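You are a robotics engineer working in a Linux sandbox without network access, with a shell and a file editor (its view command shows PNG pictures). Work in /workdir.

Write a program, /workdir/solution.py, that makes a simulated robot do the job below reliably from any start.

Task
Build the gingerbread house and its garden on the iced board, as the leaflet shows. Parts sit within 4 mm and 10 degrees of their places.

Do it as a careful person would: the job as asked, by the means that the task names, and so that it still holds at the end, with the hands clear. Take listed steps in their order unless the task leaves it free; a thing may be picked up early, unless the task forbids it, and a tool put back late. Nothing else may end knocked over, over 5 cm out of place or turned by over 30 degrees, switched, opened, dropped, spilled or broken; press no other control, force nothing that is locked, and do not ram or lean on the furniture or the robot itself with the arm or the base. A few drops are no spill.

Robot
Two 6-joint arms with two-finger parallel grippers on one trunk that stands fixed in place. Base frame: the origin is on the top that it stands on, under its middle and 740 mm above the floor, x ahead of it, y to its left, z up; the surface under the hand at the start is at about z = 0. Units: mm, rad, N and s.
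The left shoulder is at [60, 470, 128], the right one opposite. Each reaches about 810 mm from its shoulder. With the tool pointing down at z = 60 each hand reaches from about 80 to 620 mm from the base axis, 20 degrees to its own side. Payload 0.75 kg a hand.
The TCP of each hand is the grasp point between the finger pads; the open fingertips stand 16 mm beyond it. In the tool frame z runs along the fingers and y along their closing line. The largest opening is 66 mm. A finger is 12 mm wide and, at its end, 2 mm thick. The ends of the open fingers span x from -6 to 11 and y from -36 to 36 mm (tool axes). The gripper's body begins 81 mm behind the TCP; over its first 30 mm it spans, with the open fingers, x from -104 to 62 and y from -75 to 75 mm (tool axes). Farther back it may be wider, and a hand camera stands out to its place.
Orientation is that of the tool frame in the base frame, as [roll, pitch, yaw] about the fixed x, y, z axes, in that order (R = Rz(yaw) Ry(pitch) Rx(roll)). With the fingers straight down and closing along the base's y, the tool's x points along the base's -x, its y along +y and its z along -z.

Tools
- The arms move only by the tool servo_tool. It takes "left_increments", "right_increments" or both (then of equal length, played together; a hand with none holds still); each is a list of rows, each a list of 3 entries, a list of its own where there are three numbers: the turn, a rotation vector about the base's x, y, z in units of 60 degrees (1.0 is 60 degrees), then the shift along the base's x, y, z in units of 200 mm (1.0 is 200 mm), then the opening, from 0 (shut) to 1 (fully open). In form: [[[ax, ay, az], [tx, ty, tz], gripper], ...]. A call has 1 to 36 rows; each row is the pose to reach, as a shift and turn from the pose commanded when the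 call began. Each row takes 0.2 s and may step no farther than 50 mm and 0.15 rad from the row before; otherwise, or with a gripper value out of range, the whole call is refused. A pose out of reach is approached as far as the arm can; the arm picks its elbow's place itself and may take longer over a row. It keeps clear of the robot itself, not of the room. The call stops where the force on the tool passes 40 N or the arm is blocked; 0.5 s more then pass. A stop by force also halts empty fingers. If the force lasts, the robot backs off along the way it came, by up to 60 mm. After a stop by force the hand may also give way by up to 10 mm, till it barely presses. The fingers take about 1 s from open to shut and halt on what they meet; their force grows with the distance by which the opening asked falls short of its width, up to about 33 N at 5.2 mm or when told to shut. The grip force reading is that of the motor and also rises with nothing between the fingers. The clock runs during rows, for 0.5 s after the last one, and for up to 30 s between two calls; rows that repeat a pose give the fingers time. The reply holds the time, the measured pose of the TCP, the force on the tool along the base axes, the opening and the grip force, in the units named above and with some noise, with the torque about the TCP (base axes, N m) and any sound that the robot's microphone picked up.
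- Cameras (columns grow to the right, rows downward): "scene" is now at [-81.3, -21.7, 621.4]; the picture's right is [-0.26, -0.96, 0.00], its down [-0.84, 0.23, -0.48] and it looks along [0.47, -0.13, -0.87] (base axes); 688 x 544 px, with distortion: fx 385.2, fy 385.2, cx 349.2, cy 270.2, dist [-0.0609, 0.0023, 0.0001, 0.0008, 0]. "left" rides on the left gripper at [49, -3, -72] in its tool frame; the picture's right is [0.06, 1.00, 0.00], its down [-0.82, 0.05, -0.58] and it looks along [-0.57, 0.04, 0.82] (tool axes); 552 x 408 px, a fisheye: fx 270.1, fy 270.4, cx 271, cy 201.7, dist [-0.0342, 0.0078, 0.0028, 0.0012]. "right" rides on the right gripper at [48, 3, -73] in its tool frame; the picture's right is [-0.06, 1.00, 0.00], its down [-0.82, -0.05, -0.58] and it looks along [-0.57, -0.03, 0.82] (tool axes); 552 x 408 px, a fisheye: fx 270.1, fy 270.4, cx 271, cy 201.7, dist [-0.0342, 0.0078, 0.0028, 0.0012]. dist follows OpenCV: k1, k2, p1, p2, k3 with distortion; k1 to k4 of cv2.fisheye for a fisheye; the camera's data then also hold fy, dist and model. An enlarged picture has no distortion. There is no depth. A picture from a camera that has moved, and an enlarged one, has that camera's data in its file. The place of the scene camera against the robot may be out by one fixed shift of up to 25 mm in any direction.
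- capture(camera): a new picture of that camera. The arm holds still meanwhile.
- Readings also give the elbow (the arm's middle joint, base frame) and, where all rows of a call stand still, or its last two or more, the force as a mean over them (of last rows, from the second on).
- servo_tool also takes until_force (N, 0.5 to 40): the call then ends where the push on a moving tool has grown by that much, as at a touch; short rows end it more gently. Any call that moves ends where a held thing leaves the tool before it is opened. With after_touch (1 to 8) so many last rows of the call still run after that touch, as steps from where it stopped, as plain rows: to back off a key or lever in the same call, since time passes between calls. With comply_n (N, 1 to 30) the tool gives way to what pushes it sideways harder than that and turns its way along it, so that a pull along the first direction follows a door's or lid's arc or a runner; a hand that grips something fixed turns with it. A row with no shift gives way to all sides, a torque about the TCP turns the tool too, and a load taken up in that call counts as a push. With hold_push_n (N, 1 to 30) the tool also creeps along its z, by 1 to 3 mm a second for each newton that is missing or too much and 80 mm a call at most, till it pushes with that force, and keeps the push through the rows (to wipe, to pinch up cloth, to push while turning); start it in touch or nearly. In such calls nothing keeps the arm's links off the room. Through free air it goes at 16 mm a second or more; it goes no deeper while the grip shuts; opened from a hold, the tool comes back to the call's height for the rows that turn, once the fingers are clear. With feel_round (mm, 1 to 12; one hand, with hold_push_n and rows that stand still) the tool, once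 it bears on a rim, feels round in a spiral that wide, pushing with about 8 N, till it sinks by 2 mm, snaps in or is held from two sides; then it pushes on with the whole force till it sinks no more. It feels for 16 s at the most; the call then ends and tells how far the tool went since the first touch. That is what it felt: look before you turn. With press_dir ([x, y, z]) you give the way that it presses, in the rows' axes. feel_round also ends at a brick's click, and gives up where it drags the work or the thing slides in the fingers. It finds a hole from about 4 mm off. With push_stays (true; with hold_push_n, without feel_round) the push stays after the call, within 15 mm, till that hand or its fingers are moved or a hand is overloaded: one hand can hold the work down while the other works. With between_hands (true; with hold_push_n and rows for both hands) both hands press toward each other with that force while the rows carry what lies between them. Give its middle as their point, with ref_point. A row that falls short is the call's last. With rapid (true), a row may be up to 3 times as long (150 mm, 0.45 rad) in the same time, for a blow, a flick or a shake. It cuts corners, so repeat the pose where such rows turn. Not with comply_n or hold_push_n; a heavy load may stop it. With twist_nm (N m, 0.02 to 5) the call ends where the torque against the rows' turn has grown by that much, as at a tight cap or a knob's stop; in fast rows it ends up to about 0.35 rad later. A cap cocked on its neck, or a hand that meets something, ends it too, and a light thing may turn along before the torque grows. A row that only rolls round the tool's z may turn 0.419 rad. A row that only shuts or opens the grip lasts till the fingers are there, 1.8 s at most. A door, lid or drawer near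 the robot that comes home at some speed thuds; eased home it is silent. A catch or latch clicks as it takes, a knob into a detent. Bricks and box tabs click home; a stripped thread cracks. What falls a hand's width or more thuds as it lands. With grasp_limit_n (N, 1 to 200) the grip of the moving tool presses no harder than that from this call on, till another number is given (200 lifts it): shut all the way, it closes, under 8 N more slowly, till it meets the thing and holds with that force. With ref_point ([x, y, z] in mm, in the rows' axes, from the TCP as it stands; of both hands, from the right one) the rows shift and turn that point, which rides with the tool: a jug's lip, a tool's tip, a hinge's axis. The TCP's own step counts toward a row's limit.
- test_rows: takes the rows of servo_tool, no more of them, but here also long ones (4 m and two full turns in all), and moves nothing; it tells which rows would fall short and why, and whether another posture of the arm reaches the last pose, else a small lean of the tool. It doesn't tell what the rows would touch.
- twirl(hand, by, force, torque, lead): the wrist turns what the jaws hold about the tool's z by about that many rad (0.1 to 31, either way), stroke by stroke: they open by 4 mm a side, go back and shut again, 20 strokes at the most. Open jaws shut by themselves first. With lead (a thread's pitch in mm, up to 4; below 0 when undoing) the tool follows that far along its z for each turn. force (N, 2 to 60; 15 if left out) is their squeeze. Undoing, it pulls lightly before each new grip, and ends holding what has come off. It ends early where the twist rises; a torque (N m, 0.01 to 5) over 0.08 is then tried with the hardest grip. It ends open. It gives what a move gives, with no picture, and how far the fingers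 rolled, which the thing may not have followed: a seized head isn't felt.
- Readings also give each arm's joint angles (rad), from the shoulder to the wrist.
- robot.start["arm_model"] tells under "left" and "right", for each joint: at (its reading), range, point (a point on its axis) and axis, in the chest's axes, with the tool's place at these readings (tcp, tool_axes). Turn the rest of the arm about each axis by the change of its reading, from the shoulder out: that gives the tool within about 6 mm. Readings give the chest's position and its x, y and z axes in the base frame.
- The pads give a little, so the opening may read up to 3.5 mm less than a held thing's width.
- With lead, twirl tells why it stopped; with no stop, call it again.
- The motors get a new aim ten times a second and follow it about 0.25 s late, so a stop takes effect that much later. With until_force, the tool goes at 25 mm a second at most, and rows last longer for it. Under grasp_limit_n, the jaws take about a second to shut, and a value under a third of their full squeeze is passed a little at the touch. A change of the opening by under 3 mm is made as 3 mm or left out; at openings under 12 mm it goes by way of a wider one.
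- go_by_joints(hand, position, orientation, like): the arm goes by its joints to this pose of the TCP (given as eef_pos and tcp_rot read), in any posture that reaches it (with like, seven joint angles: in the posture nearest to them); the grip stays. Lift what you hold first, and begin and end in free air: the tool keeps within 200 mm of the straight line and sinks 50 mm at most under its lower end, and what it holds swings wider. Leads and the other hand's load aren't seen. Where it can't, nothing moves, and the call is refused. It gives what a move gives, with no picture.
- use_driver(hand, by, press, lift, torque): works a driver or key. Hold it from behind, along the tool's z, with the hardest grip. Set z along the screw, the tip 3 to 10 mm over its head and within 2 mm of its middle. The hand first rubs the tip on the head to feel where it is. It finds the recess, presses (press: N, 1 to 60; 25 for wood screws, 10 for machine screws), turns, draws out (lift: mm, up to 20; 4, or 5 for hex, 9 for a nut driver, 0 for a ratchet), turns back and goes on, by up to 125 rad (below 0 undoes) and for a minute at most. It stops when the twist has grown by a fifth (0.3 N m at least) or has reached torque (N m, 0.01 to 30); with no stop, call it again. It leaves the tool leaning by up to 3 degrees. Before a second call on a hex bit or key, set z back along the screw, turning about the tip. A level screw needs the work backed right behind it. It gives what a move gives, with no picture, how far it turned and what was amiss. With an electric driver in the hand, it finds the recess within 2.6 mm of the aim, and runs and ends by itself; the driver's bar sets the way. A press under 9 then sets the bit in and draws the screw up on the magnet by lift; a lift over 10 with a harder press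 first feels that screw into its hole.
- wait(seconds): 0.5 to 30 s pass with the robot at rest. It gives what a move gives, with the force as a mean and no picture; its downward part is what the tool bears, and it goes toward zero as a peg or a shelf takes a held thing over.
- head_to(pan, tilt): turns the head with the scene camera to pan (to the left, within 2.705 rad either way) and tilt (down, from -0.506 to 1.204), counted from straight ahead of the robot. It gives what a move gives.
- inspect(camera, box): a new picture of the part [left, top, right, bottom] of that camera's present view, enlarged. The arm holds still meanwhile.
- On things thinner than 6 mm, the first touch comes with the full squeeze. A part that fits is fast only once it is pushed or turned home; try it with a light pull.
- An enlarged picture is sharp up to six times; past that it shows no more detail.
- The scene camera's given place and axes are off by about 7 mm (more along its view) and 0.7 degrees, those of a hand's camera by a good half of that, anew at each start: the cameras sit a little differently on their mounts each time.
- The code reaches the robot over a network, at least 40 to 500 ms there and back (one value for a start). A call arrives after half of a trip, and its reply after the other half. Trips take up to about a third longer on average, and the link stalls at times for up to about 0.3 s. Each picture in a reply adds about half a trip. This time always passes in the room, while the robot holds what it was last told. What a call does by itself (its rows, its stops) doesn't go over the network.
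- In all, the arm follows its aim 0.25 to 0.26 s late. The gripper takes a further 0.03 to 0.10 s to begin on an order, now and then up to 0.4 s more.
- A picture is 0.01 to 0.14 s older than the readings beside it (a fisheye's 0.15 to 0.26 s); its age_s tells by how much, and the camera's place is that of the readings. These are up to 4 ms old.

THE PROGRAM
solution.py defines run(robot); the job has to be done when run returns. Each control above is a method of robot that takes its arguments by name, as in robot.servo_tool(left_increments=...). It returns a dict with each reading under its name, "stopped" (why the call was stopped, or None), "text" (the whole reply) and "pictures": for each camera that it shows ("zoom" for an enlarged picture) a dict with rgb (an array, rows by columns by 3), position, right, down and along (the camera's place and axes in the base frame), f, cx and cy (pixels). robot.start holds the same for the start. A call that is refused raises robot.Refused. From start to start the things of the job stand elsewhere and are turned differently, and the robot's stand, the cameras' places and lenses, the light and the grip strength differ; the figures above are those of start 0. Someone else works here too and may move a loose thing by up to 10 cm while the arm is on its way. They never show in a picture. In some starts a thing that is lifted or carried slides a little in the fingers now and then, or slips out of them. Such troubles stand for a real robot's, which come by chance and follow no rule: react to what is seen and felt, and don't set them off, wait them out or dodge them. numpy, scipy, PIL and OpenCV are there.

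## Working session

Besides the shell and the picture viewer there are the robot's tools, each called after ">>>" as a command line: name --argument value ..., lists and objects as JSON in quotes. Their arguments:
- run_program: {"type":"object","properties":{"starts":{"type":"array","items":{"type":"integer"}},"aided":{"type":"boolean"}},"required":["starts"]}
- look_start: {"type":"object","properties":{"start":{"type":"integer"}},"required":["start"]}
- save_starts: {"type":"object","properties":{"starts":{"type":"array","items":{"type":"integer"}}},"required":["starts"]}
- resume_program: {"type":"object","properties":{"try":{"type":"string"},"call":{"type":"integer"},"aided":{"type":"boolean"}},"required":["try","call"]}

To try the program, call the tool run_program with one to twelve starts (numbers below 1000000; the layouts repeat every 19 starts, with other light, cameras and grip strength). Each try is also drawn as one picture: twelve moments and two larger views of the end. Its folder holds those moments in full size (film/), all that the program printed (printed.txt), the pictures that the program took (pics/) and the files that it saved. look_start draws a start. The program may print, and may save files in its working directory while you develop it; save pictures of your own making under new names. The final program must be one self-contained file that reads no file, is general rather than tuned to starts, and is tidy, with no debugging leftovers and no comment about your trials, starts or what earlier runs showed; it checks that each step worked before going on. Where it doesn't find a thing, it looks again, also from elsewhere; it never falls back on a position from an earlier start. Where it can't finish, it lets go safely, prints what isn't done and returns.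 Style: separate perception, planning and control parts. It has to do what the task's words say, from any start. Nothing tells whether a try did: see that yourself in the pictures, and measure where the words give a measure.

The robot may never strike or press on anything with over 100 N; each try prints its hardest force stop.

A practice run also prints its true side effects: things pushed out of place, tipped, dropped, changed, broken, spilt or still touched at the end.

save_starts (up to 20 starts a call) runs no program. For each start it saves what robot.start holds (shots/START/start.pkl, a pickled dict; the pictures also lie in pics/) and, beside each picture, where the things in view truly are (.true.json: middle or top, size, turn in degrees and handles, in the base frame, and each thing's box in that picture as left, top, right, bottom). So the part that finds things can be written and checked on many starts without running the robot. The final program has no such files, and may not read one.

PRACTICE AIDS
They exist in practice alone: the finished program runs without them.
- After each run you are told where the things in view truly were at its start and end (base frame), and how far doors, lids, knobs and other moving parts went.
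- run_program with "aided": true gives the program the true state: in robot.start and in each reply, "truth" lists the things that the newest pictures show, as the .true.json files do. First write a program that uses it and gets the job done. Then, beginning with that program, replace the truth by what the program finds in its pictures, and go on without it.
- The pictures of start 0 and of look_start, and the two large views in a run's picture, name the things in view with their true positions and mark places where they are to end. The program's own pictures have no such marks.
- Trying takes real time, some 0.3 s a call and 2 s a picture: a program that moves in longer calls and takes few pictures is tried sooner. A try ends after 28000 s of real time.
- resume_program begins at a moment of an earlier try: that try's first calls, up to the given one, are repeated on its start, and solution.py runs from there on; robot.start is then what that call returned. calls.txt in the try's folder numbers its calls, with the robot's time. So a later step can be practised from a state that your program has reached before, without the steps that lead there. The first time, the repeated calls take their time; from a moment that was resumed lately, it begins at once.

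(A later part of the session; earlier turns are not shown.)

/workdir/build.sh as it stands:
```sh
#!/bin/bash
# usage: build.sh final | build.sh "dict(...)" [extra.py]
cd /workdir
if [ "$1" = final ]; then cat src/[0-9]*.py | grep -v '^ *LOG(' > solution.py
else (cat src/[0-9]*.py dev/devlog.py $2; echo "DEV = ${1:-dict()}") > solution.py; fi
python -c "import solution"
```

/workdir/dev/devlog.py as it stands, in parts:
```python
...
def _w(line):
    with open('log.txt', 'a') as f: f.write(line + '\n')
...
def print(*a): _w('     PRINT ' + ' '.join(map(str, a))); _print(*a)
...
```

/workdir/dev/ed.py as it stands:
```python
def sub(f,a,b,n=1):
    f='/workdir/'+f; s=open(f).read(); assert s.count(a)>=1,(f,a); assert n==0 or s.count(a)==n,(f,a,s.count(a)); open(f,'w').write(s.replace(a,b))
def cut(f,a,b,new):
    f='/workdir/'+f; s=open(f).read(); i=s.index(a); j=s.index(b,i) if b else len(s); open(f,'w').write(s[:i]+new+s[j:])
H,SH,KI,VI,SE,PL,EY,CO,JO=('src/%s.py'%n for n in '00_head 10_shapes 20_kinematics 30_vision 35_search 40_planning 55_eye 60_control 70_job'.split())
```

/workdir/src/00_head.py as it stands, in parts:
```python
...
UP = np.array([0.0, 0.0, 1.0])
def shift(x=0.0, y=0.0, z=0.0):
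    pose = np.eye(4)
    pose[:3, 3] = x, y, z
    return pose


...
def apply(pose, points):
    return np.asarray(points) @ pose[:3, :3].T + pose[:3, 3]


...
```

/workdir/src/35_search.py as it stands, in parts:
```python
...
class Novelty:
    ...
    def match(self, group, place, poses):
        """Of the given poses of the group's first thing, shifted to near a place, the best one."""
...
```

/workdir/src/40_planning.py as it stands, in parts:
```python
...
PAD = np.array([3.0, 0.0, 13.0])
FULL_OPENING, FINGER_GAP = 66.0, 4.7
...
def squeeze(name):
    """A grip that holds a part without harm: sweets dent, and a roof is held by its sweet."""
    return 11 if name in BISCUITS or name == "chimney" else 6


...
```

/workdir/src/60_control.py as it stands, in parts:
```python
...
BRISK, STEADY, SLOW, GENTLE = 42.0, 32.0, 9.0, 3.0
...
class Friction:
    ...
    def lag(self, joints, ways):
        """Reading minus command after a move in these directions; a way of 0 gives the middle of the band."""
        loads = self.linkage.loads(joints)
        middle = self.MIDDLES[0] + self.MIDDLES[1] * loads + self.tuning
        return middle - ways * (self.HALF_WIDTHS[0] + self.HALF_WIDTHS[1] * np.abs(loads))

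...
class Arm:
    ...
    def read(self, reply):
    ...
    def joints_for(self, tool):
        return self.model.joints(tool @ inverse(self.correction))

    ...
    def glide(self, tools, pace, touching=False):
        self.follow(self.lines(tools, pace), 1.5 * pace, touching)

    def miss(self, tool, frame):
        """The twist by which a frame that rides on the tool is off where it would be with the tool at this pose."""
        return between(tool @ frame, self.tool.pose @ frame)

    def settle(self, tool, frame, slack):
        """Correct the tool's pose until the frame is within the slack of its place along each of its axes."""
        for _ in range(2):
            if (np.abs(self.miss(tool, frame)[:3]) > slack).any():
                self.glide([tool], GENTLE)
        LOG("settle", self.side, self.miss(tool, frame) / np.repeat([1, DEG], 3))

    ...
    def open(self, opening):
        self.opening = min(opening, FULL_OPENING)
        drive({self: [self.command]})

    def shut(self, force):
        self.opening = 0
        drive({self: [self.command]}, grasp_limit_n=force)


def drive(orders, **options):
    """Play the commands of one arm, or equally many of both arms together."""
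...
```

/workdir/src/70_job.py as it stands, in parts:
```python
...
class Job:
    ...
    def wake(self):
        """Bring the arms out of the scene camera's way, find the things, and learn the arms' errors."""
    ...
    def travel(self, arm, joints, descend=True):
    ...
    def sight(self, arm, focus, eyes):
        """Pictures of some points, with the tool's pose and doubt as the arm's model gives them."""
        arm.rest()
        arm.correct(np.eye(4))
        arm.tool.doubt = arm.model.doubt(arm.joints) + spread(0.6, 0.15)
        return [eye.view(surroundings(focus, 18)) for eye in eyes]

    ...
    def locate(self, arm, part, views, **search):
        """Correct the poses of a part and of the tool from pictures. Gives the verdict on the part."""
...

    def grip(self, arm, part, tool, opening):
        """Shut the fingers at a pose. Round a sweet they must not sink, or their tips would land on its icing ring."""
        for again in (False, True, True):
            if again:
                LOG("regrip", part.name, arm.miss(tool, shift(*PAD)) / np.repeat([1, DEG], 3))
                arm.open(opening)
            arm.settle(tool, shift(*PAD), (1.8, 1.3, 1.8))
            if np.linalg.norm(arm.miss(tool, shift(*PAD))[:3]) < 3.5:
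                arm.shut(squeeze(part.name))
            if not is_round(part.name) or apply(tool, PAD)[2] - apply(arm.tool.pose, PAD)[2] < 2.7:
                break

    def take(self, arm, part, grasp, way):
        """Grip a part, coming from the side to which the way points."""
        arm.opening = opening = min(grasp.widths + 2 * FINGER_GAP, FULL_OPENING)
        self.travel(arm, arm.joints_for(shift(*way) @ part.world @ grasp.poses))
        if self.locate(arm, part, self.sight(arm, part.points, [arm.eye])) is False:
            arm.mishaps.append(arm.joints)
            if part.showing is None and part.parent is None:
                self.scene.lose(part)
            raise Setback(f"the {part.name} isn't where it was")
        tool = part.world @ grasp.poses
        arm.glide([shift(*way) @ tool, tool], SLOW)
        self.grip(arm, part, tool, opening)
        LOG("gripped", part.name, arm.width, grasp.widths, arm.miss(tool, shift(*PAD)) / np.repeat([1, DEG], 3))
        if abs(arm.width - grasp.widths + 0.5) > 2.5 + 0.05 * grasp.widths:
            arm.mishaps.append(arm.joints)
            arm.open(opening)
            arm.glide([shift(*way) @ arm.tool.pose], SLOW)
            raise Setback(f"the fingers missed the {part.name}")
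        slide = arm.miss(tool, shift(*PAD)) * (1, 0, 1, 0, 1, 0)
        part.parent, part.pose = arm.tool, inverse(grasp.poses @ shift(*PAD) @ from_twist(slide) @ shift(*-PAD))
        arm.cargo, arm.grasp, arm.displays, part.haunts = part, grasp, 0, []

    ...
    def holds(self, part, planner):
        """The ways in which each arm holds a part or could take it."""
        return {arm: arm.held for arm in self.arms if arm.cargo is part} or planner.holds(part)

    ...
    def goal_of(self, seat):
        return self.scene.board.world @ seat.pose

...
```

>>> run_program --starts '[171,173,180,159,160,162,163,164,165,166,167,168]' --aided true

```text
start 171: the program ran to its end; ended at 1298 s after 781 calls; force stops 0; side effects: none; picture: runs/042_start171/film.png
truly, at the start (base frame, mm): iced cake board middle [342.0, -131.0, 11.0], turned 87.0 degrees; window gable middle [492.0, 106.0, 62.0], turned -94.0 degrees; door gable middle [450.0, 109.0, 62.0], turned -94.0 degrees; gingerbread wall middle [366.0, 115.0, 40.0], turned -94.0 degrees; gingerbread wall middle [408.0, 112.0, 40.0], turned -94.0 degrees; gingerbread roof middle [263.0, 96.0, 10.0], turned -104.0 degrees; gingerbread roof middle [193.0, 260.0, 10.0], turned -89.0 degrees; gingerbread chimney middle [97.0, 31.0, 20.0], turned 159.0 degrees; gingerbread tree middle [432.0, -332.0, 50.0], turned -95.0 degrees; gingerbread tree middle [474.0, -335.0, 50.0], turned -95.0 degrees; gingerbread man middle [390.0, -328.0, 44.0], turned -95.0 degrees; sugar snowman middle [138.0, -251.0, 24.0], turned -139.0 degrees; gingerbread fence middle [307.0, -321.0, 29.0], turned -95.0 degrees; gingerbread fence middle [349.0, -325.0, 29.0], turned -95.0 degrees; red gumdrop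 middle [212.0, -531.0, 9.0], turned -11.0 degrees; red gumdrop middle [179.0, -83.0, 9.0], turned -99.0 degrees
truly, at the end (base frame, mm): iced cake board middle [368.0, -114.0, 11.0], turned 87.0 degrees; window gable middle [275.0, -109.0, 66.0], turned -93.0 degrees; door gable middle [362.0, -113.0, 66.0], turned -93.0 degrees; gingerbread wall middle [315.0, -154.0, 44.0], turned -3.0 degrees; gingerbread wall middle [322.0, -68.0, 44.0], turned -3.0 degrees; gingerbread roof middle [316.0, -151.0, 98.0], turned 87.0 degrees; gingerbread roof middle [320.0, -72.0, 98.0], turned -93.0 degrees; gingerbread chimney middle [319.0, -111.0, 135.0], turned -93.0 degrees; gingerbread tree middle [313.0, -212.0, 54.0], turned -93.0 degrees; gingerbread tree middle [323.0, -11.0, 54.0], turned 88.0 degrees; gingerbread man middle [405.0, -204.0, 48.0], turned 87.0 degrees; sugar snowman middle [414.0, -27.0, 38.0], turned -71.0 degrees; gingerbread fence middle [466.0, -29.0, 33.0], turned -92.0 degrees; gingerbread fence middle [458.0, -206.0, 33.0], turned 87.0 degrees; red gumdrop middle [392.0, -141.0, 23.0], turned -58.0 degrees; yellow gumdrop middle [428.0, -92.0, 23.0], turned -51.0 degrees
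right fence: the fence has slid in the fingers
The house and its garden are built.
real 2218 s, robot calls 1947 s, cpu 189 s

start 173: the program ran to its end; ended at 1440 s after 809 calls; force stops 0; side effects: none; picture: runs/042_start173/film.png
truly, at the start (base frame, mm): iced cake board middle [194.0, -145.0, 11.0], turned -93.0 degrees; window gable middle [463.0, 84.0, 62.0], turned -84.0 degrees; door gable middle [422.0, 79.0, 62.0], turned -84.0 degrees; gingerbread wall middle [338.0, 70.0, 40.0], turned -84.0 degrees; gingerbread wall middle [380.0, 75.0, 40.0], turned -84.0 degrees; gingerbread roof middle [413.0, 237.0, 10.0], turned -5.0 degrees; gingerbread roof middle [78.0, 129.0, 10.0], turned -86.0 degrees; gingerbread chimney middle [293.0, 258.0, 20.0], turned -70.0 degrees; gingerbread tree middle [459.0, -352.0, 50.0], turned -96.0 degrees; gingerbread tree middle [501.0, -356.0, 50.0], turned -96.0 degrees; gingerbread man middle [418.0, -347.0, 44.0], turned -96.0 degrees; sugar snowman middle [436.0, -206.0, 24.0], turned 97.0 degrees; gingerbread fence middle [334.0, -338.0, 29.0], turned -96.0 degrees; gingerbread fence middle [376.0, -343.0, 29.0], turned -96.0 degrees; red gumdrop middle [182.0, -319.0, 9.0], turned -10.0 degrees; red gumdrop middle [422.0, -58.0, 9.0], turned -92.0 degrees
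truly, at the end (base frame, mm): iced cake board middle [219.0, -148.0, 11.0], turned -93.0 degrees; window gable middle [314.0, -153.0, 66.0], turned -93.0 degrees; door gable middle [226.0, -148.0, 66.0], turned -92.0 degrees; gingerbread wall middle [272.0, -107.0, 44.0], turned 178.0 degrees; gingerbread wall middle [268.0, -193.0, 44.0], turned 178.0 degrees; gingerbread roof middle [271.0, -111.0, 98.0], turned -93.0 degrees; gingerbread roof middle [270.0, -190.0, 98.0], turned 87.0 degrees; gingerbread chimney middle [268.0, -150.0, 135.0], turned 87.0 degrees; gingerbread tree middle [275.0, -50.0, 54.0], turned 87.0 degrees; gingerbread tree middle [265.0, -250.0, 54.0], turned -92.0 degrees; gingerbread man middle [181.0, -58.0, 48.0], turned 87.0 degrees; sugar snowman middle [174.0, -234.0, 38.0], turned 15.0 degrees; gingerbread fence middle [130.0, -56.0, 33.0], turned 87.0 degrees; gingerbread fence middle [123.0, -232.0, 33.0], turned -92.0 degrees; red gumdrop middle [194.0, -120.0, 23.0], turned -168.0 degrees; red gumdrop middle [192.0, -173.0, 23.0], turned -95.0 degrees
board: the fingers missed the red gumdrop
man: the man has slid in the fingers
left yellow gumdrop: the fingers missed the yellow gumdrop
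The house and its garden are built.
real 2424 s, robot calls 2077 s, cpu 262 s

start 180: the program ran to its end; ended at 1506 s after 830 calls; force stops 0; side effects: none; picture: runs/042_start180/film.png
truly, at the start (base frame, mm): iced cake board middle [209.0, -47.0, 11.0], turned -91.0 degrees; window gable middle [493.0, 217.0, 62.0], turned -97.0 degrees; door gable middle [451.0, 222.0, 62.0], turned -97.0 degrees; gingerbread wall middle [368.0, 232.0, 40.0], turned -97.0 degrees; gingerbread wall middle [409.0, 227.0, 40.0], turned -97.0 degrees; gingerbread roof middle [240.0, 159.0, 10.0], turned -101.0 degrees; gingerbread roof middle [255.0, 323.0, 10.0], turned -114.0 degrees; gingerbread chimney middle [449.0, 370.0, 20.0], turned -7.0 degrees; gingerbread tree middle [460.0, -235.0, 50.0], turned -90.0 degrees; gingerbread tree middle [502.0, -235.0, 50.0], turned -90.0 degrees; gingerbread man middle [418.0, -235.0, 44.0], turned -90.0 degrees; sugar snowman middle [432.0, -24.0, 24.0], turned 88.0 degrees; gingerbread fence middle [334.0, -235.0, 29.0], turned -90.0 degrees; gingerbread fence middle [376.0, -235.0, 29.0], turned -90.0 degrees; red gumdrop middle [354.0, 26.0, 9.0], turned -7.0 degrees; red gumdrop middle [287.0, -302.0, 9.0], turned -14.0 degrees
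truly, at the end (base frame, mm): iced cake board middle [234.0, -45.0, 11.0], turned -90.0 degrees; window gable middle [327.0, -45.0, 66.0], turned 90.0 degrees; door gable middle [240.0, -45.0, 66.0], turned 90.0 degrees; gingerbread wall middle [283.0, -2.0, 44.0], turned 0.0 degrees; gingerbread wall middle [283.0, -89.0, 44.0], turned 180.0 degrees; gingerbread roof middle [282.0, -85.0, 98.0], turned 90.0 degrees; gingerbread roof middle [285.0, -5.0, 98.0], turned -90.0 degrees; gingerbread chimney middle [280.0, -45.0, 135.0], turned -90.0 degrees; gingerbread tree middle [283.0, 56.0, 54.0], turned -90.0 degrees; gingerbread tree middle [284.0, -146.0, 54.0], turned -90.0 degrees; gingerbread man middle [192.0, 44.0, 48.0], turned -90.0 degrees; sugar snowman middle [192.0, -132.0, 38.0], turned 0.0 degrees; gingerbread fence middle [140.0, -132.0, 33.0], turned 90.0 degrees; gingerbread fence middle [140.0, 44.0, 33.0], turned -90.0 degrees; red gumdrop middle [208.0, -72.0, 23.0], turned 44.0 degrees; red gumdrop middle [208.0, -18.0, 23.0], turned -154.0 degrees
right tree: the tree has slid in the fingers
left green gumdrop: a move was stopped: stopped in row 7 (right hand): the held thing left the tool; the commanded pose is now the measured one
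The house and its garden are built.
real 2551 s, robot calls 2176 s, cpu 275 s

start 159: the program ran to its end; ended at 1168 s after 649 calls; force stops 0; side effects: none; picture: runs/042_start159/film.png
truly, at the start (base frame, mm): iced cake board middle [369.0, 20.0, 11.0], turned -93.0 degrees; window gable middle [414.0, 292.0, 62.0], turned -73.0 degrees; door gable middle [373.0, 281.0, 62.0], turned -73.0 degrees; gingerbread wall middle [293.0, 257.0, 40.0], turned -73.0 degrees; gingerbread wall middle [333.0, 269.0, 40.0], turned -73.0 degrees; gingerbread roof middle [130.0, 97.0, 10.0], turned -4.0 degrees; gingerbread roof middle [76.0, 247.0, 10.0], turned -31.0 degrees; gingerbread chimney middle [266.0, 457.0, 20.0], turned 19.0 degrees; gingerbread tree middle [406.0, -216.0, 50.0], turned -95.0 degrees; gingerbread tree middle [448.0, -220.0, 50.0], turned -95.0 degrees; gingerbread man middle [364.0, -213.0, 44.0], turned -95.0 degrees; sugar snowman middle [114.0, -42.0, 24.0], turned -115.0 degrees; gingerbread fence middle [281.0, -206.0, 29.0], turned -95.0 degrees; gingerbread fence middle [323.0, -209.0, 29.0], turned -95.0 degrees; red gumdrop middle [217.0, -131.0, 9.0], turned 85.0 degrees; red gumdrop middle [331.0, -337.0, 9.0], turned -45.0 degrees
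truly, at the end (base frame, mm): iced cake board middle [369.0, 20.0, 11.0], turned -93.0 degrees; window gable middle [463.0, 15.0, 66.0], turned -93.0 degrees; door gable middle [375.0, 20.0, 66.0], turned -93.0 degrees; gingerbread wall middle [421.0, 60.0, 44.0], turned 177.0 degrees; gingerbread wall middle [416.0, -26.0, 44.0], turned -4.0 degrees; gingerbread roof middle [420.0, 57.0, 98.0], turned -93.0 degrees; gingerbread roof middle [417.0, -22.0, 98.0], turned 87.0 degrees; gingerbread chimney middle [421.0, 17.0, 135.0], turned -93.0 degrees; gingerbread tree middle [425.0, 117.0, 54.0], turned 87.0 degrees; gingerbread tree middle [413.0, -83.0, 54.0], turned -94.0 degrees; gingerbread man middle [333.0, 112.0, 48.0], turned 87.0 degrees; sugar snowman middle [322.0, -65.0, 38.0], turned 63.0 degrees; gingerbread fence middle [281.0, -206.0, 29.0], turned -95.0 degrees; gingerbread fence middle [323.0, -209.0, 29.0], turned -95.0 degrees; red gumdrop middle [344.0, 47.0, 23.0], turned -142.0 degrees; red gumdrop middle [342.0, -3.0, 23.0], turned -17.0 degrees
chimney: the chimney didn't stay
right yellow gumdrop: a move was stopped: stopped in row 23 (right hand): the held thing left the tool; the commanded pose is now the measured one
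right yellow gumdrop: a move was stopped: stopped in row 33 (right hand): the held thing left the tool; the commanded pose is now the measured one
right yellow gumdrop: the yellow gumdrop can't be brought there
right yellow gumdrop: the yellow gumdrop can't be brought there
right yellow gumdrop: the yellow gumdrop can't be brought there
right yellow gumdrop: the yellow gumdrop can't be brought there
right yellow gumdrop: the yellow gumdrop can't be brought there
right yellow gumdrop: the yellow gumdrop can't be brought there
right yellow gumdrop: the yellow gumdrop can't be brought there
right yellow gumdrop: the yellow gumdrop can't be brought there
Not done: right yellow gumdrop, left green gumdrop, right green gumdrop, left fence, right fence
real 1992 s, robot calls 1702 s, cpu 188 s

start 160: the program ran to its end; ended at 1108 s after 661 calls; force stops 0; side effects: none; picture: runs/042_start160/film.png
truly, at the start (base frame, mm): iced cake board middle [368.0, -36.0, 11.0], turned -92.0 degrees; window gable middle [484.0, 223.0, 62.0], turned -82.0 degrees; door gable middle [442.0, 218.0, 62.0], turned -82.0 degrees; gingerbread wall middle [359.0, 206.0, 40.0], turned -82.0 degrees; gingerbread wall middle [401.0, 212.0, 40.0], turned -82.0 degrees; gingerbread roof middle [241.0, 166.0, 10.0], turned -79.0 degrees; gingerbread roof middle [199.0, 359.0, 10.0], turned 155.0 degrees; gingerbread chimney middle [391.0, 369.0, 20.0], turned 159.0 degrees; gingerbread tree middle [395.0, -242.0, 50.0], turned -90.0 degrees; gingerbread tree middle [437.0, -242.0, 50.0], turned -90.0 degrees; gingerbread man middle [353.0, -242.0, 44.0], turned -90.0 degrees; sugar snowman middle [399.0, -379.0, 24.0], turned 116.0 degrees; gingerbread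 fence middle [269.0, -242.0, 29.0], turned -90.0 degrees; gingerbread fence middle [311.0, -242.0, 29.0], turned -90.0 degrees; red gumdrop middle [207.0, 59.0, 9.0], turned -149.0 degrees; red gumdrop middle [178.0, -113.0, 9.0], turned 76.0 degrees
truly, at the end (base frame, mm): iced cake board middle [368.0, -36.0, 11.0], turned -92.0 degrees; window gable middle [461.0, -40.0, 66.0], turned -92.0 degrees; door gable middle [375.0, -36.0, 66.0], turned -92.0 degrees; gingerbread wall middle [419.0, 5.0, 44.0], turned -2.0 degrees; gingerbread wall middle [417.0, -82.0, 44.0], turned -2.0 degrees; gingerbread roof middle [418.0, -77.0, 98.0], turned 88.0 degrees; gingerbread roof middle [420.0, 2.0, 98.0], turned 88.0 degrees; gingerbread chimney middle [419.0, -38.0, 135.0], turned -92.0 degrees; gingerbread tree middle [415.0, -139.0, 54.0], turned -92.0 degrees; gingerbread tree middle [421.0, 64.0, 54.0], turned -92.0 degrees; gingerbread man middle [330.0, 53.0, 48.0], turned 88.0 degrees; sugar snowman middle [324.0, -123.0, 38.0], turned -104.0 degrees; gingerbread fence middle [277.0, 55.0, 33.0], turned -91.0 degrees; gingerbread fence middle [272.0, -120.0, 33.0], turned -92.0 degrees; red gumdrop middle [340.0, -62.0, 23.0], turned 120.0 degrees; red gumdrop middle [342.0, -9.0, 23.0], turned -35.0 degrees
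right green gumdrop: the green gumdrop isn't where it was
The house and its garden are built.
real 1923 s, robot calls 1664 s, cpu 172 s

start 162: the program ran to its end; ended at 1496 s after 714 calls; force stops 0; side effects: none; picture: runs/042_start162/film.png
truly, at the start (base frame, mm): iced cake board middle [405.0, -33.0, 11.0], turned -89.0 degrees; window gable middle [444.0, 201.0, 62.0], turned -88.0 degrees; door gable middle [402.0, 200.0, 62.0], turned -88.0 degrees; gingerbread wall middle [318.0, 198.0, 40.0], turned -88.0 degrees; gingerbread wall middle [360.0, 199.0, 40.0], turned -88.0 degrees; gingerbread roof middle [175.0, -23.0, 10.0], turned -157.0 degrees; gingerbread roof middle [115.0, 238.0, 10.0], turned -139.0 degrees; gingerbread chimney middle [240.0, 185.0, 20.0], turned -139.0 degrees; gingerbread tree middle [429.0, -246.0, 50.0], turned -89.0 degrees; gingerbread tree middle [471.0, -245.0, 50.0], turned -89.0 degrees; gingerbread man middle [387.0, -246.0, 44.0], turned -89.0 degrees; sugar snowman middle [205.0, -391.0, 24.0], turned 111.0 degrees; gingerbread fence middle [303.0, -247.0, 29.0], turned -89.0 degrees; gingerbread fence middle [345.0, -247.0, 29.0], turned -89.0 degrees; red gumdrop middle [354.0, -376.0, 9.0], turned 85.0 degrees; red gumdrop middle [259.0, -195.0, 9.0], turned -81.0 degrees
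truly, at the end (base frame, mm): iced cake board middle [405.0, -33.0, 11.0], turned -89.0 degrees; window gable middle [498.0, -31.0, 66.0], turned -89.0 degrees; door gable middle [412.0, -33.0, 66.0], turned 91.0 degrees; gingerbread wall middle [455.0, 11.0, 44.0], turned -179.0 degrees; gingerbread wall middle [456.0, -76.0, 44.0], turned -179.0 degrees; gingerbread roof middle [455.0, 7.0, 98.0], turned 91.0 degrees; gingerbread roof middle [456.0, -72.0, 98.0], turned -89.0 degrees; gingerbread chimney middle [454.0, -32.0, 135.0], turned -89.0 degrees; gingerbread tree middle [456.0, -133.0, 54.0], turned -89.0 degrees; gingerbread tree middle [455.0, 69.0, 54.0], turned -89.0 degrees; gingerbread man middle [362.0, 55.0, 48.0], turned 91.0 degrees; sugar snowman middle [364.0, -122.0, 38.0], turned -131.0 degrees; gingerbread fence middle [310.0, 54.0, 33.0], turned 91.0 degrees; gingerbread fence middle [313.0, -122.0, 33.0], turned -89.0 degrees; red gumdrop middle [378.0, -8.0, 23.0], turned -136.0 degrees; red gumdrop middle [379.0, -59.0, 23.0], turned 13.0 degrees
window gable: the window gable has slid in the fingers
door gable: the door gable has slid in the fingers
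The house and its garden are built.
real 2391 s, robot calls 2085 s, cpu 208 s

start 163: the program ran to its end; ended at 1146 s after 734 calls; force stops 0; side effects: none; picture: runs/042_start163/film.png
truly, at the start (base frame, mm): iced cake board middle [383.0, 62.0, 11.0], turned -91.0 degrees; window gable middle [395.0, 284.0, 62.0], turned -111.0 degrees; door gable middle [356.0, 299.0, 62.0], turned -111.0 degrees; gingerbread wall middle [277.0, 329.0, 40.0], turned -111.0 degrees; gingerbread wall middle [316.0, 314.0, 40.0], turned -111.0 degrees; gingerbread roof middle [152.0, 191.0, 10.0], turned 90.0 degrees; gingerbread roof middle [456.0, 466.0, 10.0], turned -89.0 degrees; gingerbread chimney middle [492.0, 298.0, 20.0], turned 82.0 degrees; gingerbread tree middle [443.0, -131.0, 50.0], turned -92.0 degrees; gingerbread tree middle [485.0, -132.0, 50.0], turned -92.0 degrees; gingerbread man middle [401.0, -129.0, 44.0], turned -92.0 degrees; sugar snowman middle [324.0, -220.0, 24.0], turned 75.0 degrees; gingerbread fence middle [317.0, -127.0, 29.0], turned -92.0 degrees; gingerbread fence middle [359.0, -128.0, 29.0], turned -92.0 degrees; red gumdrop middle [487.0, -288.0, 9.0], turned 123.0 degrees; red gumdrop middle [232.0, -91.0, 9.0], turned 124.0 degrees
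truly, at the end (base frame, mm): iced cake board middle [383.0, 62.0, 11.0], turned -91.0 degrees; window gable middle [476.0, 60.0, 66.0], turned -91.0 degrees; door gable middle [389.0, 63.0, 66.0], turned -91.0 degrees; gingerbread wall middle [433.0, 104.0, 44.0], turned 179.0 degrees; gingerbread wall middle [431.0, 17.0, 44.0], turned 179.0 degrees; gingerbread roof middle [432.0, 22.0, 98.0], turned -91.0 degrees; gingerbread roof middle [434.0, 101.0, 98.0], turned -91.0 degrees; gingerbread chimney middle [433.0, 61.0, 135.0], turned 89.0 degrees; gingerbread tree middle [435.0, 162.0, 54.0], turned -90.0 degrees; gingerbread tree middle [431.0, -40.0, 54.0], turned -91.0 degrees; gingerbread man middle [343.0, 150.0, 48.0], turned -91.0 degrees; sugar snowman middle [338.0, -26.0, 38.0], turned -20.0 degrees; gingerbread fence middle [290.0, 150.0, 33.0], turned -91.0 degrees; gingerbread fence middle [288.0, -24.0, 33.0], turned -91.0 degrees; red gumdrop middle [357.0, 37.0, 23.0], turned -55.0 degrees; red gumdrop middle [357.0, 87.0, 23.0], turned -102.0 degrees
right red gumdrop: a move was stopped: stopped in row 25 (right hand): the held thing left the tool; the commanded pose is now the measured one
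right red gumdrop: the red gumdrop didn't stay
The house and its garden are built.
real 2039 s, robot calls 1755 s, cpu 187 s

start 164: the program ran to its end; ended at 1216 s after 696 calls; force stops 0; side effects: none; picture: runs/042_start164/film.png
truly, at the start (base frame, mm): iced cake board middle [392.0, -49.0, 11.0], turned -91.0 degrees; window gable middle [459.0, 187.0, 62.0], turned -100.0 degrees; door gable middle [418.0, 194.0, 62.0], turned -100.0 degrees; gingerbread wall middle [335.0, 208.0, 40.0], turned -100.0 degrees; gingerbread wall middle [377.0, 201.0, 40.0], turned -100.0 degrees; gingerbread roof middle [145.0, 64.0, 10.0], turned -22.0 degrees; gingerbread roof middle [216.0, 294.0, 10.0], turned -6.0 degrees; gingerbread chimney middle [397.0, 392.0, 20.0], turned 42.0 degrees; gingerbread tree middle [428.0, -234.0, 50.0], turned -90.0 degrees; gingerbread tree middle [470.0, -234.0, 50.0], turned -90.0 degrees; gingerbread man middle [386.0, -234.0, 44.0], turned -90.0 degrees; sugar snowman middle [415.0, -300.0, 24.0], turned -89.0 degrees; gingerbread fence middle [302.0, -233.0, 29.0], turned -90.0 degrees; gingerbread fence middle [344.0, -233.0, 29.0], turned -90.0 degrees; red gumdrop middle [127.0, -310.0, 9.0], turned 139.0 degrees; red gumdrop middle [227.0, -96.0, 9.0], turned 157.0 degrees
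truly, at the end (base frame, mm): iced cake board middle [392.0, -49.0, 11.0], turned -91.0 degrees; window gable middle [485.0, -51.0, 66.0], turned -91.0 degrees; door gable middle [399.0, -50.0, 66.0], turned 89.0 degrees; gingerbread wall middle [443.0, -7.0, 44.0], turned 180.0 degrees; gingerbread wall middle [441.0, -93.0, 44.0], turned 179.0 degrees; gingerbread roof middle [442.0, -90.0, 98.0], turned 89.0 degrees; gingerbread roof middle [443.0, -11.0, 98.0], turned -91.0 degrees; gingerbread chimney middle [442.0, -50.0, 135.0], turned -91.0 degrees; gingerbread tree middle [445.0, 51.0, 54.0], turned -91.0 degrees; gingerbread tree middle [441.0, -151.0, 54.0], turned -91.0 degrees; gingerbread man middle [352.0, 38.0, 48.0], turned 89.0 degrees; sugar snowman middle [350.0, -137.0, 38.0], turned 35.0 degrees; gingerbread fence middle [299.0, 40.0, 33.0], turned 90.0 degrees; gingerbread fence middle [298.0, -136.0, 33.0], turned -91.0 degrees; red gumdrop middle [367.0, -75.0, 23.0], turned -55.0 degrees; red gumdrop middle [366.0, -23.0, 23.0], turned 41.0 degrees
door gable: the door gable has slid in the fingers
snowman: the snowman isn't where it was
The house and its garden are built.
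real 2127 s, robot calls 1828 s, cpu 193 s

start 165: the program ran to its end; ended at 1225 s after 686 calls; force stops 0; side effects: none; picture: runs/042_start165/film.png
truly, at the start (base frame, mm): iced cake board middle [372.0, 70.0, 11.0], turned -91.0 degrees; window gable middle [439.0, 298.0, 62.0], turned -92.0 degrees; door gable middle [397.0, 300.0, 62.0], turned -92.0 degrees; gingerbread wall middle [313.0, 303.0, 40.0], turned -92.0 degrees; gingerbread wall middle [355.0, 302.0, 40.0], turned -92.0 degrees; gingerbread roof middle [88.0, 149.0, 10.0], turned -49.0 degrees; gingerbread roof middle [241.0, 457.0, 10.0], turned -136.0 degrees; gingerbread chimney middle [496.0, 427.0, 20.0], turned -62.0 degrees; gingerbread tree middle [460.0, -135.0, 50.0], turned -90.0 degrees; gingerbread tree middle [502.0, -135.0, 50.0], turned -90.0 degrees; gingerbread man middle [418.0, -135.0, 44.0], turned -90.0 degrees; sugar snowman middle [592.0, -213.0, 24.0], turned -75.0 degrees; gingerbread fence middle [334.0, -135.0, 29.0], turned -90.0 degrees; gingerbread fence middle [376.0, -135.0, 29.0], turned -90.0 degrees; red gumdrop middle [167.0, 49.0, 9.0], turned 136.0 degrees; red gumdrop middle [214.0, -31.0, 9.0], turned 139.0 degrees
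truly, at the end (base frame, mm): iced cake board middle [372.0, 70.0, 11.0], turned -91.0 degrees; window gable middle [465.0, 68.0, 66.0], turned 89.0 degrees; door gable middle [378.0, 71.0, 66.0], turned -91.0 degrees; gingerbread wall middle [422.0, 112.0, 44.0], turned 179.0 degrees; gingerbread wall middle [421.0, 25.0, 44.0], turned 180.0 degrees; gingerbread roof middle [421.0, 30.0, 98.0], turned 89.0 degrees; gingerbread roof middle [423.0, 109.0, 98.0], turned 89.0 degrees; gingerbread chimney middle [423.0, 69.0, 135.0], turned 89.0 degrees; gingerbread tree middle [423.0, 170.0, 54.0], turned -90.0 degrees; gingerbread tree middle [422.0, -32.0, 54.0], turned -91.0 degrees; gingerbread man middle [331.0, 158.0, 48.0], turned -91.0 degrees; sugar snowman middle [329.0, -17.0, 38.0], turned -118.0 degrees; gingerbread fence middle [279.0, 160.0, 33.0], turned -91.0 degrees; gingerbread fence middle [277.0, -16.0, 33.0], turned -90.0 degrees; red gumdrop middle [346.0, 95.0, 23.0], turned -87.0 degrees; red gumdrop middle [345.0, 45.0, 23.0], turned -129.0 degrees
window gable: the window gable has slid in the fingers
The house and its garden are built.
real 2103 s, robot calls 1819 s, cpu 202 s

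start 166: the program ran to its end; ended at 1164 s after 679 calls; force stops 0; side effects: none; picture: runs/042_start166/film.png
truly, at the start (base frame, mm): iced cake board middle [313.0, -98.0, 11.0], turned -87.0 degrees; window gable middle [452.0, 149.0, 62.0], turned -84.0 degrees; door gable middle [410.0, 145.0, 62.0], turned -84.0 degrees; gingerbread wall middle [327.0, 136.0, 40.0], turned -84.0 degrees; gingerbread wall middle [368.0, 140.0, 40.0], turned -84.0 degrees; gingerbread roof middle [205.0, 157.0, 10.0], turned 109.0 degrees; gingerbread roof middle [199.0, 306.0, 10.0], turned -177.0 degrees; gingerbread chimney middle [345.0, 245.0, 20.0], turned -146.0 degrees; gingerbread tree middle [410.0, -285.0, 50.0], turned -90.0 degrees; gingerbread tree middle [452.0, -285.0, 50.0], turned -90.0 degrees; gingerbread man middle [368.0, -285.0, 44.0], turned -90.0 degrees; sugar snowman middle [220.0, -350.0, 24.0], turned 44.0 degrees; gingerbread fence middle [284.0, -285.0, 29.0], turned -90.0 degrees; gingerbread fence middle [326.0, -285.0, 29.0], turned -90.0 degrees; red gumdrop middle [109.0, -21.0, 9.0], turned -95.0 degrees; red gumdrop middle [501.0, -329.0, 9.0], turned 136.0 degrees
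truly, at the end (base frame, mm): iced cake board middle [313.0, -98.0, 11.0], turned -87.0 degrees; window gable middle [406.0, -94.0, 66.0], turned -87.0 degrees; door gable middle [319.0, -99.0, 66.0], turned -87.0 degrees; gingerbread wall middle [360.0, -52.0, 44.0], turned -177.0 degrees; gingerbread wall middle [364.0, -139.0, 44.0], turned -177.0 degrees; gingerbread roof middle [360.0, -57.0, 98.0], turned 93.0 degrees; gingerbread roof middle [364.0, -136.0, 98.0], turned 93.0 degrees; gingerbread chimney middle [363.0, -97.0, 135.0], turned 93.0 degrees; gingerbread tree middle [358.0, 5.0, 54.0], turned 93.0 degrees; gingerbread tree middle [368.0, -196.0, 54.0], turned -88.0 degrees; gingerbread man middle [266.0, -12.0, 48.0], turned -87.0 degrees; sugar snowman middle [275.0, -188.0, 38.0], turned 179.0 degrees; gingerbread fence middle [215.0, -15.0, 33.0], turned 93.0 degrees; gingerbread fence middle [224.0, -191.0, 33.0], turned -87.0 degrees; red gumdrop middle [287.0, -125.0, 23.0], turned 120.0 degrees; red gumdrop middle [284.0, -73.0, 23.0], turned 67.0 degrees
The house and its garden are built.
real 1964 s, robot calls 1727 s, cpu 159 s

start 167: the program ran to its end; ended at 1333 s after 659 calls; force stops 0; side effects: none; picture: runs/042_start167/film.png
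truly, at the start (base frame, mm): iced cake board middle [387.0, -86.0, 11.0], turned -84.0 degrees; window gable middle [443.0, 169.0, 62.0], turned -86.0 degrees; door gable middle [401.0, 166.0, 62.0], turned -86.0 degrees; gingerbread wall middle [317.0, 160.0, 40.0], turned -86.0 degrees; gingerbread wall middle [359.0, 163.0, 40.0], turned -86.0 degrees; gingerbread roof middle [128.0, 25.0, 10.0], turned -168.0 degrees; gingerbread roof middle [140.0, 261.0, 10.0], turned 81.0 degrees; gingerbread chimney middle [351.0, 296.0, 20.0], turned -77.0 degrees; gingerbread tree middle [445.0, -322.0, 50.0], turned -90.0 degrees; gingerbread tree middle [487.0, -322.0, 50.0], turned -90.0 degrees; gingerbread man middle [403.0, -322.0, 44.0], turned -90.0 degrees; sugar snowman middle [548.0, -361.0, 24.0], turned 43.0 degrees; gingerbread fence middle [319.0, -322.0, 29.0], turned -90.0 degrees; gingerbread fence middle [361.0, -322.0, 29.0], turned -90.0 degrees; red gumdrop middle [166.0, -160.0, 9.0], turned 41.0 degrees; red gumdrop middle [475.0, -449.0, 9.0], turned 59.0 degrees
truly, at the end (base frame, mm): iced cake board middle [387.0, -86.0, 11.0], turned -84.0 degrees; window gable middle [481.0, -77.0, 66.0], turned -84.0 degrees; door gable middle [393.0, -86.0, 66.0], turned -84.0 degrees; gingerbread wall middle [432.0, -38.0, 44.0], turned 5.0 degrees; gingerbread wall middle [440.0, -124.0, 44.0], turned -174.0 degrees; gingerbread roof middle [441.0, -121.0, 98.0], turned -84.0 degrees; gingerbread roof middle [433.0, -42.0, 98.0], turned -84.0 degrees; gingerbread chimney middle [437.0, -81.0, 135.0], turned 96.0 degrees; gingerbread tree middle [428.0, 19.0, 54.0], turned 96.0 degrees; gingerbread tree middle [446.0, -181.0, 54.0], turned -84.0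 degrees; gingerbread man middle [336.0, -2.0, 48.0], turned -84.0 degrees; sugar snowman middle [355.0, -177.0, 38.0], turned -33.0 degrees; gingerbread fence middle [303.0, -182.0, 33.0], turned -84.0 degrees; gingerbread fence middle [285.0, -8.0, 33.0], turned 96.0 degrees; red gumdrop middle [358.0, -64.0, 23.0], turned -92.0 degrees; red gumdrop middle [364.0, -115.0, 23.0], turned -179.0 degrees
chimney: the chimney isn't where it was
The house and its garden are built.
real 2130 s, robot calls 1876 s, cpu 173 s

start 168: the program ran to its end; ended at 1118 s after 664 calls; force stops 0; side effects: none; picture: runs/042_start168/film.png
truly, at the start (base frame, mm): iced cake board middle [370.0, -85.0, 11.0], turned -90.0 degrees; window gable middle [502.0, 160.0, 62.0], turned -94.0 degrees; door gable middle [460.0, 163.0, 62.0], turned -94.0 degrees; gingerbread wall middle [376.0, 169.0, 40.0], turned -94.0 degrees; gingerbread wall middle [418.0, 166.0, 40.0], turned -94.0 degrees; gingerbread roof middle [172.0, 34.0, 10.0], turned 157.0 degrees; gingerbread roof middle [239.0, 291.0, 10.0], turned -140.0 degrees; gingerbread chimney middle [643.0, 181.0, 20.0], turned -176.0 degrees; gingerbread tree middle [444.0, -302.0, 50.0], turned -92.0 degrees; gingerbread tree middle [486.0, -304.0, 50.0], turned -92.0 degrees; gingerbread man middle [402.0, -300.0, 44.0], turned -92.0 degrees; sugar snowman middle [185.0, -184.0, 24.0], turned 1.0 degrees; gingerbread fence middle [318.0, -297.0, 29.0], turned -92.0 degrees; gingerbread fence middle [360.0, -299.0, 29.0], turned -92.0 degrees; red gumdrop middle [278.0, -332.0, 9.0], turned -92.0 degrees; red gumdrop middle [189.0, -75.0, 9.0], turned -2.0 degrees
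truly, at the end (base frame, mm): iced cake board middle [370.0, -85.0, 11.0], turned -90.0 degrees; window gable middle [463.0, -85.0, 66.0], turned -90.0 degrees; door gable middle [376.0, -85.0, 66.0], turned -90.0 degrees; gingerbread wall middle [419.0, -42.0, 44.0], turned 0.0 degrees; gingerbread wall middle [418.0, -129.0, 44.0], turned -180.0 degrees; gingerbread roof middle [420.0, -125.0, 98.0], turned -90.0 degrees; gingerbread roof middle [421.0, -46.0, 98.0], turned -90.0 degrees; gingerbread chimney middle [420.0, -85.0, 135.0], turned 90.0 degrees; gingerbread tree middle [421.0, 17.0, 54.0], turned 90.0 degrees; gingerbread tree middle [420.0, -185.0, 54.0], turned -90.0 degrees; gingerbread man middle [328.0, 3.0, 48.0], turned -90.0 degrees; sugar snowman middle [328.0, -173.0, 38.0], turned -89.0 degrees; gingerbread fence middle [276.0, -172.0, 33.0], turned -90.0 degrees; gingerbread fence middle [276.0, 2.0, 33.0], turned 90.0 degrees; red gumdrop middle [344.0, -111.0, 23.0], turned 174.0 degrees; red gumdrop middle [343.0, -59.0, 23.0], turned -83.0 degrees
The house and its garden are built.
real 1958 s, robot calls 1702 s, cpu 169 s
```

```bash
cd /workdir; grep -c regrip runs/042_*/log.txt | tr '\n' ' '; echo; for d in runs/042_*; do awk -v d=${d##*_} '/ plan /{p=$0} / regrip /{print d, $0; f=1} / gripped /{if(f)print d,$0; f=0} /!!|PRINT.*(missed|stay|home)/{print d, "   ", substr($0,1,110)}' $d/log.txt | sed -e 's/  */ /g' | cut -c1-130; done
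```

```text
runs/042_start159/log.txt:1 runs/042_start160/log.txt:1 runs/042_start162/log.txt:0 runs/042_start163/log.txt:0 runs/042_start164/log.txt:1 runs/042_start165/log.txt:0 runs/042_start166/log.txt:0 runs/042_start167/log.txt:0 runs/042_start168/log.txt:0 runs/042_start171/log.txt:1 runs/042_start173/log.txt:4 runs/042_start180/log.txt:3 
start159 PRINT chimney: the chimney didn't stay
start159 1650 c532 regrip yellow gumdrop [ 1. 2.7 5.4 -0.5 -0.4 0.2]
start159 1655 c535 gripped yellow gumdrop 15.80 17.80 [-0.6 -0.6 -1.8 0. 0.1 0. ]
start159 c537 !! stopped in row 23 (right hand): the held thing left the tool; the commanded pose is now the measu
start159 c562 !! stopped in row 33 (right hand): the held thing left the tool; the commanded pose is now the measu
start160 1345 c446 regrip red gumdrop [ 2. 0.5 2.2 -0. 0.1 0.2]
start160 1350 c449 gripped red gumdrop 16.10 17.80 [-2.8 0.5 -0.9 -0.1 -0.2 0. ]
start163 c462 !! stopped in row 25 (right hand): the held thing left the tool; the commanded pose is now the measu
start163 PRINT right red gumdrop: the red gumdrop didn't stay
start164 1792 c571 regrip green gumdrop [-1.6 0.5 3. -0.2 -0.2 -0.4]
start164 1797 c574 gripped green gumdrop 16.20 17.80 [ 0.4 -0.4 -1. 0.3 -0. 0.4]
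start171 418 c156 regrip red gumdrop [ 0.3 -1.3 3.7 0.3 0.1 -0.1]
start171 421 c159 gripped red gumdrop 15.80 17.80 [-2.3 1.8 -5.2 -0.6 -0.6 0.1]
start173 286 c89 regrip snowman [ 0.2 2. 3. -0.3 -0. 0.1]
start173 290 c92 gripped snowman 24.00 25 [-0.1 -0.9 -2.7 0.2 0.2 -0.3]
start173 460 c144 regrip red gumdrop [ 0.3 0.9 3.4 -0.4 0.1 0.1]
start173 464 c147 gripped red gumdrop 27.50 17.80 [-0. -0.9 -3.6 0.3 0.2 -0.2]
start173 PRINT board: the fingers missed the red gumdrop
start173 1799 c580 regrip yellow gumdrop [ 2. 0.7 2.6 -0.2 -0. 0.3]
start173 1805 c584 regrip yellow gumdrop [ 0.5 0.8 3.1 -0.2 0.1 0. ]
start173 1811 c587 gripped yellow gumdrop 13.40 17.80 [-1. -2.9 -6.5 0.7 0. -0.2]
start173 PRINT left yellow gumdrop: the fingers missed the yellow gumdrop
start180 293 c89 regrip snowman [-0.1 -0.9 3.1 0.1 -0. 0.2]
start180 298 c93 gripped snowman 24.20 25 [-0.2 0.2 1.5 0.2 0.3 0.1]
start180 482 c147 regrip yellow gumdrop [-1.2 0.6 2.9 -0.2 -0.3 0. ]
start180 487 c150 gripped yellow gumdrop 15.80 17.80 [ 0.7 -1.7 -3.9 0.3 0.1 0. ]
start180 2051 c647 regrip green gumdrop [-1.2 1.8 2.7 -0.2 -0.1 -0.1]
start180 2057 c650 gripped green gumdrop 16.20 17.80 [ 0.9 -1.6 -3.3 0.4 0.2 -0.1]
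start180 c652 !! stopped in row 7 (right hand): the held thing left the tool; the commanded pose is now the measur
```

```bash
cd /workdir; n=$(grep -n "step right yellow" runs/042_start159/log.txt | head -1 | cut -d: -f1); sed -n "$n,+62p" runs/042_start159/log.txt | sed -e 's/  */ /g' | cut -c1-210
```

```text
1635 c526 step right yellow gumdrop
1635 c526 plan yellow gumdrop right seat 0.17 [ 1.3 -2.2 24.1 -2.5 1.4 0.5] 30
1638 c527 seek [41, 25]
1638 c527 confirm yellow gumdrop True [ 0.1 -0.1 0. -0. -0. -0.3] #191 41/41
1646 c530 locate yellow gumdrop True [-0.5 0.5 -0. 0. -0. 0.3] corr [ 0.1 -0.1 -0.2 0. 0. 0. ] #192 92/92
1648 c531 settle right [ 0. 0.3 0.4 -0.2 -0.2 0.2]
1650 c532 regrip yellow gumdrop [ 1. 2.7 5.4 -0.5 -0.4 0.2]
1653 c534 settle right [ 0.1 -0.3 -0.7 -0. 0.1 0. ]
1655 c535 gripped yellow gumdrop 15.80 17.80 [-0.6 -0.6 -1.8 0. 0.1 0. ]
 c537 !! stopped in row 23 (right hand): the held thing left the tool; the commanded pose is now the measured one heard: thud / stopped in row 23 (right hand): the held thing left the tool; the commanded pose i
 PRINT right yellow gumdrop: a move was stopped: stopped in row 23 (right hand): the held thing left the tool; the commanded pose is now the measured one
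1679 c542 examine yellow gumdrop [ 497. -193. -0.] 0.96 0.52 #193 22/42
1681 c543 examine yellow gumdrop [ 401. -413. -0.] 0.85 0.28 #194 13/46
1684 c544 examine yellow gumdrop [ 480. -449. -0.] 0.86 0.14 #195 6/43
1687 c545 examine yellow gumdrop [ 233. -463. -0.] 0.82 0.25 #196 13/51
1687 c545 step right yellow gumdrop
1696 c547 examine yellow gumdrop [ 491. -191. -0.] 1.00 1.00 #197 42/42
1709 c552 seek [85, 66]
1709 c552 study yellow gumdrop [ 0.9 -0.1 -0.1 0.7 -5.3 -0.4] [ 495.1 -190.7 3.8 0.6 -0.3 -0.8] #198 42/42 | 57/71
1717 c554 plan yellow gumdrop right seat 0.14 [-2.1 7.8 21.5 2.3 -1.7 0.5] 30
1719 c555 seek [42, 26]
1719 c555 confirm yellow gumdrop True [-0.1 -0.1 -0. -0.7 0.8 -0. ] #199 42/42
1731 c558 locate yellow gumdrop True [ 0.8 -0.2 0.4 1.2 1.7 0.6] corr [-0.1 0.2 0.1 -0. 0. 0. ] #200 61/81
1733 c559 settle right [-1.2 -0.3 -0.9 0. -0.2 -0.1]
1735 c560 gripped yellow gumdrop 15.20 17.80 [-2. -0.8 -0.2 0.3 -0.2 0.1]
 c562 !! stopped in row 33 (right hand): the held thing left the tool; the commanded pose is now the measured one stopped in row 33 (right hand): the held thing left the tool; the commanded pose is now the meas
 PRINT right yellow gumdrop: a move was stopped: stopped in row 33 (right hand): the held thing left the tool; the commanded pose is now the measured one
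1764 c567 examine yellow gumdrop [ 398. -416. -0.] 0.85 0.27 #201 12/45
1766 c568 examine yellow gumdrop [ 480. -449. -0.] 0.86 0.14 #202 6/43
1768 c569 examine yellow gumdrop [ 233. -463. -0.] 0.82 0.27 #203 14/51
1770 c570 examine yellow gumdrop [ 456. -417. -0.] 0.82 0.20 #204 9/44
1771 c570 step right yellow gumdrop
1781 c572 examine yellow gumdrop [359. -10. 14.] 1.00 1.00 #205 41/41
1794 c577 seek [59, 39]
1794 c577 study yellow gumdrop [-1.9 3. 1.7 2.6 -1.1 1.4] [350.5 -8.4 20.5 0.4 0.4 0.8] #206 41/41 | 40/62
 PRINT right yellow gumdrop: the yellow gumdrop can't be brought there
1805 c580 step right yellow gumdrop
1816 c585 seek [62, 41]
1816 c585 study yellow gumdrop [-0.2 0.6 0.2 2.3 -0. 0.5] [350.1 -8.2 20.9 0.4 0.4 0.8] #207 42/42 | 42/64
 PRINT right yellow gumdrop: the yellow gumdrop can't be brought there
1827 c588 step right yellow gumdrop
1840 c593 seek [65, 47]
1840 c593 study yellow gumdrop [ 0. -0. -0.1 0.1 -0.1 1.9] [350.1 -8.2 20.9 0.4 0.4 0.9] #208 43/44 | 44/65
 PRINT right yellow gumdrop: the yellow gumdrop can't be brought there
1850 c596 step right yellow gumdrop
1862 c601 seek [70, 52]
1862 c601 study yellow gumdrop [ 0. -0.2 -0.1 -0.6 0.4 0.2] [350.2 -8.3 20.7 0.4 0.4 0.9] #209 44/44 | 44/62
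 PRINT right yellow gumdrop: the yellow gumdrop can't be brought there
1874 c604 step right yellow gumdrop
1884 c609 seek [67, 46]
1884 c609 study yellow gumdrop [-0.3 0.4 0.3 -0.1 0.4 0.6] [349.9 -8.3 21.2 0.4 0.4 0.9] #210 44/44 | 42/61
 PRINT right yellow gumdrop: the yellow gumdrop can't be brought there
1895 c612 step right yellow gumdrop
1906 c617 seek [68, 50]
1906 c617 study yellow gumdrop [ 0.1 0. -0.1 0.5 -0.5 -1. ] [349.9 -8.2 21.1 0.4 0.4 0.9] #211 43/43 | 43/61
 PRINT right yellow gumdrop: the yellow gumdrop can't be brought there
1916 c620 step right yellow gumdrop
1927 c625 seek [65, 46]
1927 c625 study yellow gumdrop [ 0.3 -0.4 -0.2 0.6 -0.4 1.1] [350.2 -8.1 20.7 0.4 0.4 0.9] #212 43/44 | 43/63
 PRINT right yellow gumdrop: the yellow gumdrop can't be brought there
1938 c628 step right yellow gumdrop
1949 c633 seek [66, 50]
1949 c633 study yellow gumdrop [-0.1 0.1 0.1 -0.5 0.2 -0.7] [350.1 -8.2 20.9 0.4 0.4 0.9] #213 44/44 | 43/64
```

```bash
cd /workdir; cat > /tmp/e.py <<'E'
exec(open('/workdir/dev/ed.py').read())
cut(JO,'    def grip(self, arm, part, tool, opening):','    def take(self','')
sub(JO,'''        self.grip(arm, part, tool, opening)
''','''        arm.settle(tool, shift(*PAD), (1.8, 1.3, 1.8))
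        if np.linalg.norm(arm.miss(tool, shift(*PAD))[:3]) < 3.5:
            arm.shut(squeeze(part.name))
''')
E
python /tmp/e.py; cat > dev/ease.py <<'E'
def _ease(R):
    job = Job(R); job.wake(); k = 0
    parts = [p for p in job.scene.known if 'gum' in p.name or p.name in ('snowman', 'roof')]
    for part in parts:
        planner = job.planner(without=part)
        plan = planner.plan(part.name, planner.holds(part), job.goal_of(next(s for s in job.seats if s.name == part.name)))
        if not plan.arm: continue
        arm, grasp = plan.arm, plan.grasp; way = grasp.lifts * UP
        try:
            arm.opening = opening = grasp.widths + 2 * FINGER_GAP
            job.travel(arm, arm.joints_for(shift(*way) @ part.world @ grasp.poses))
            for i in range(3):
                share = (0, 0.5, 1.0)[(k + i) % 3]
                if job.locate(arm, part, job.sight(arm, part.points, [arm.eye])) is False: break
                tool = part.world @ grasp.poses
                arm.glide([shift(*way) @ tool, tool], SLOW)
                arm.settle(tool, shift(*PAD), (1.8, 1.3, 1.8))
                at = lambda: apply(arm.tool.pose, PAD) - apply(tool, PAD)
                a, j0 = at(), arm.joints
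                slack = arm.joints - arm.friction.lag(arm.joints, np.zeros(6)) - arm.command
                drive({arm: [arm.command + share * slack]})
                b = at(); arm.shut(squeeze(part.name)); c = at()
                _w('EASE %s|%s %.1f %.2f ' % (part.name, arm.side, share, arm.width - grasp.widths) + ' '.join('%.2f' % v for v in np.r_[a, b, c, slack * 1000, (arm.joints - j0) * 1000]))
                arm.open(opening); arm.glide([shift(*way) @ arm.tool.pose], SLOW)
            k += 1
        except Setback as s: print(s)
        if part is parts[-1] or True:
            try: job.travel(arm, arm.home)
            except Setback: pass
E
./build.sh "dict(run=_ease)" dev/ease.py; python - <<'E'
import glob,re,numpy as np
rows=[]
for p in sorted(glob.glob('/workdir/runs/03[0-9]*/log.txt')+glob.glob('/workdir/runs/04*/log.txt')):
    L=open(p).read().split('\n')
    for i,l in enumerate(L):
        m=re.match(r' *\d+ c(\d+) gripped (.*?) ([\d.]+) ([\d.]+) \[(.*)\]',l)
        if m:
            rest=[]
            for x in L[i+1:]:
                if ' step ' in x: break
                rest.append(x)
            r=' '.join(rest)
            if 'left the tool' in r or 'slipped' in r: print(p[14:-8],m[2],m[3],m[4],m[5].split()[:3],'test' if 'DROP' in r else '')
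            if 'gum' in m[2]: rows.append(float(m[3]))
print(len(rows),np.percentile(rows,[1,5,10,25,50,75,95]))
E
```

```text
042_start159 yellow gumdrop 15.80 17.80 ['-0.6', '-0.6', '-1.8'] 
042_start159 yellow gumdrop 15.20 17.80 ['-2.', '-0.8', '-0.2'] 
042_start163 red gumdrop 16.20 17.80 ['-0.1', '-1.1', '0.2'] 
042_start180 green gumdrop 16.20 17.80 ['0.9', '-1.6', '-3.3'] 
338 [15.348 15.8   15.9   16.1   16.2   16.3   16.6  ]
```

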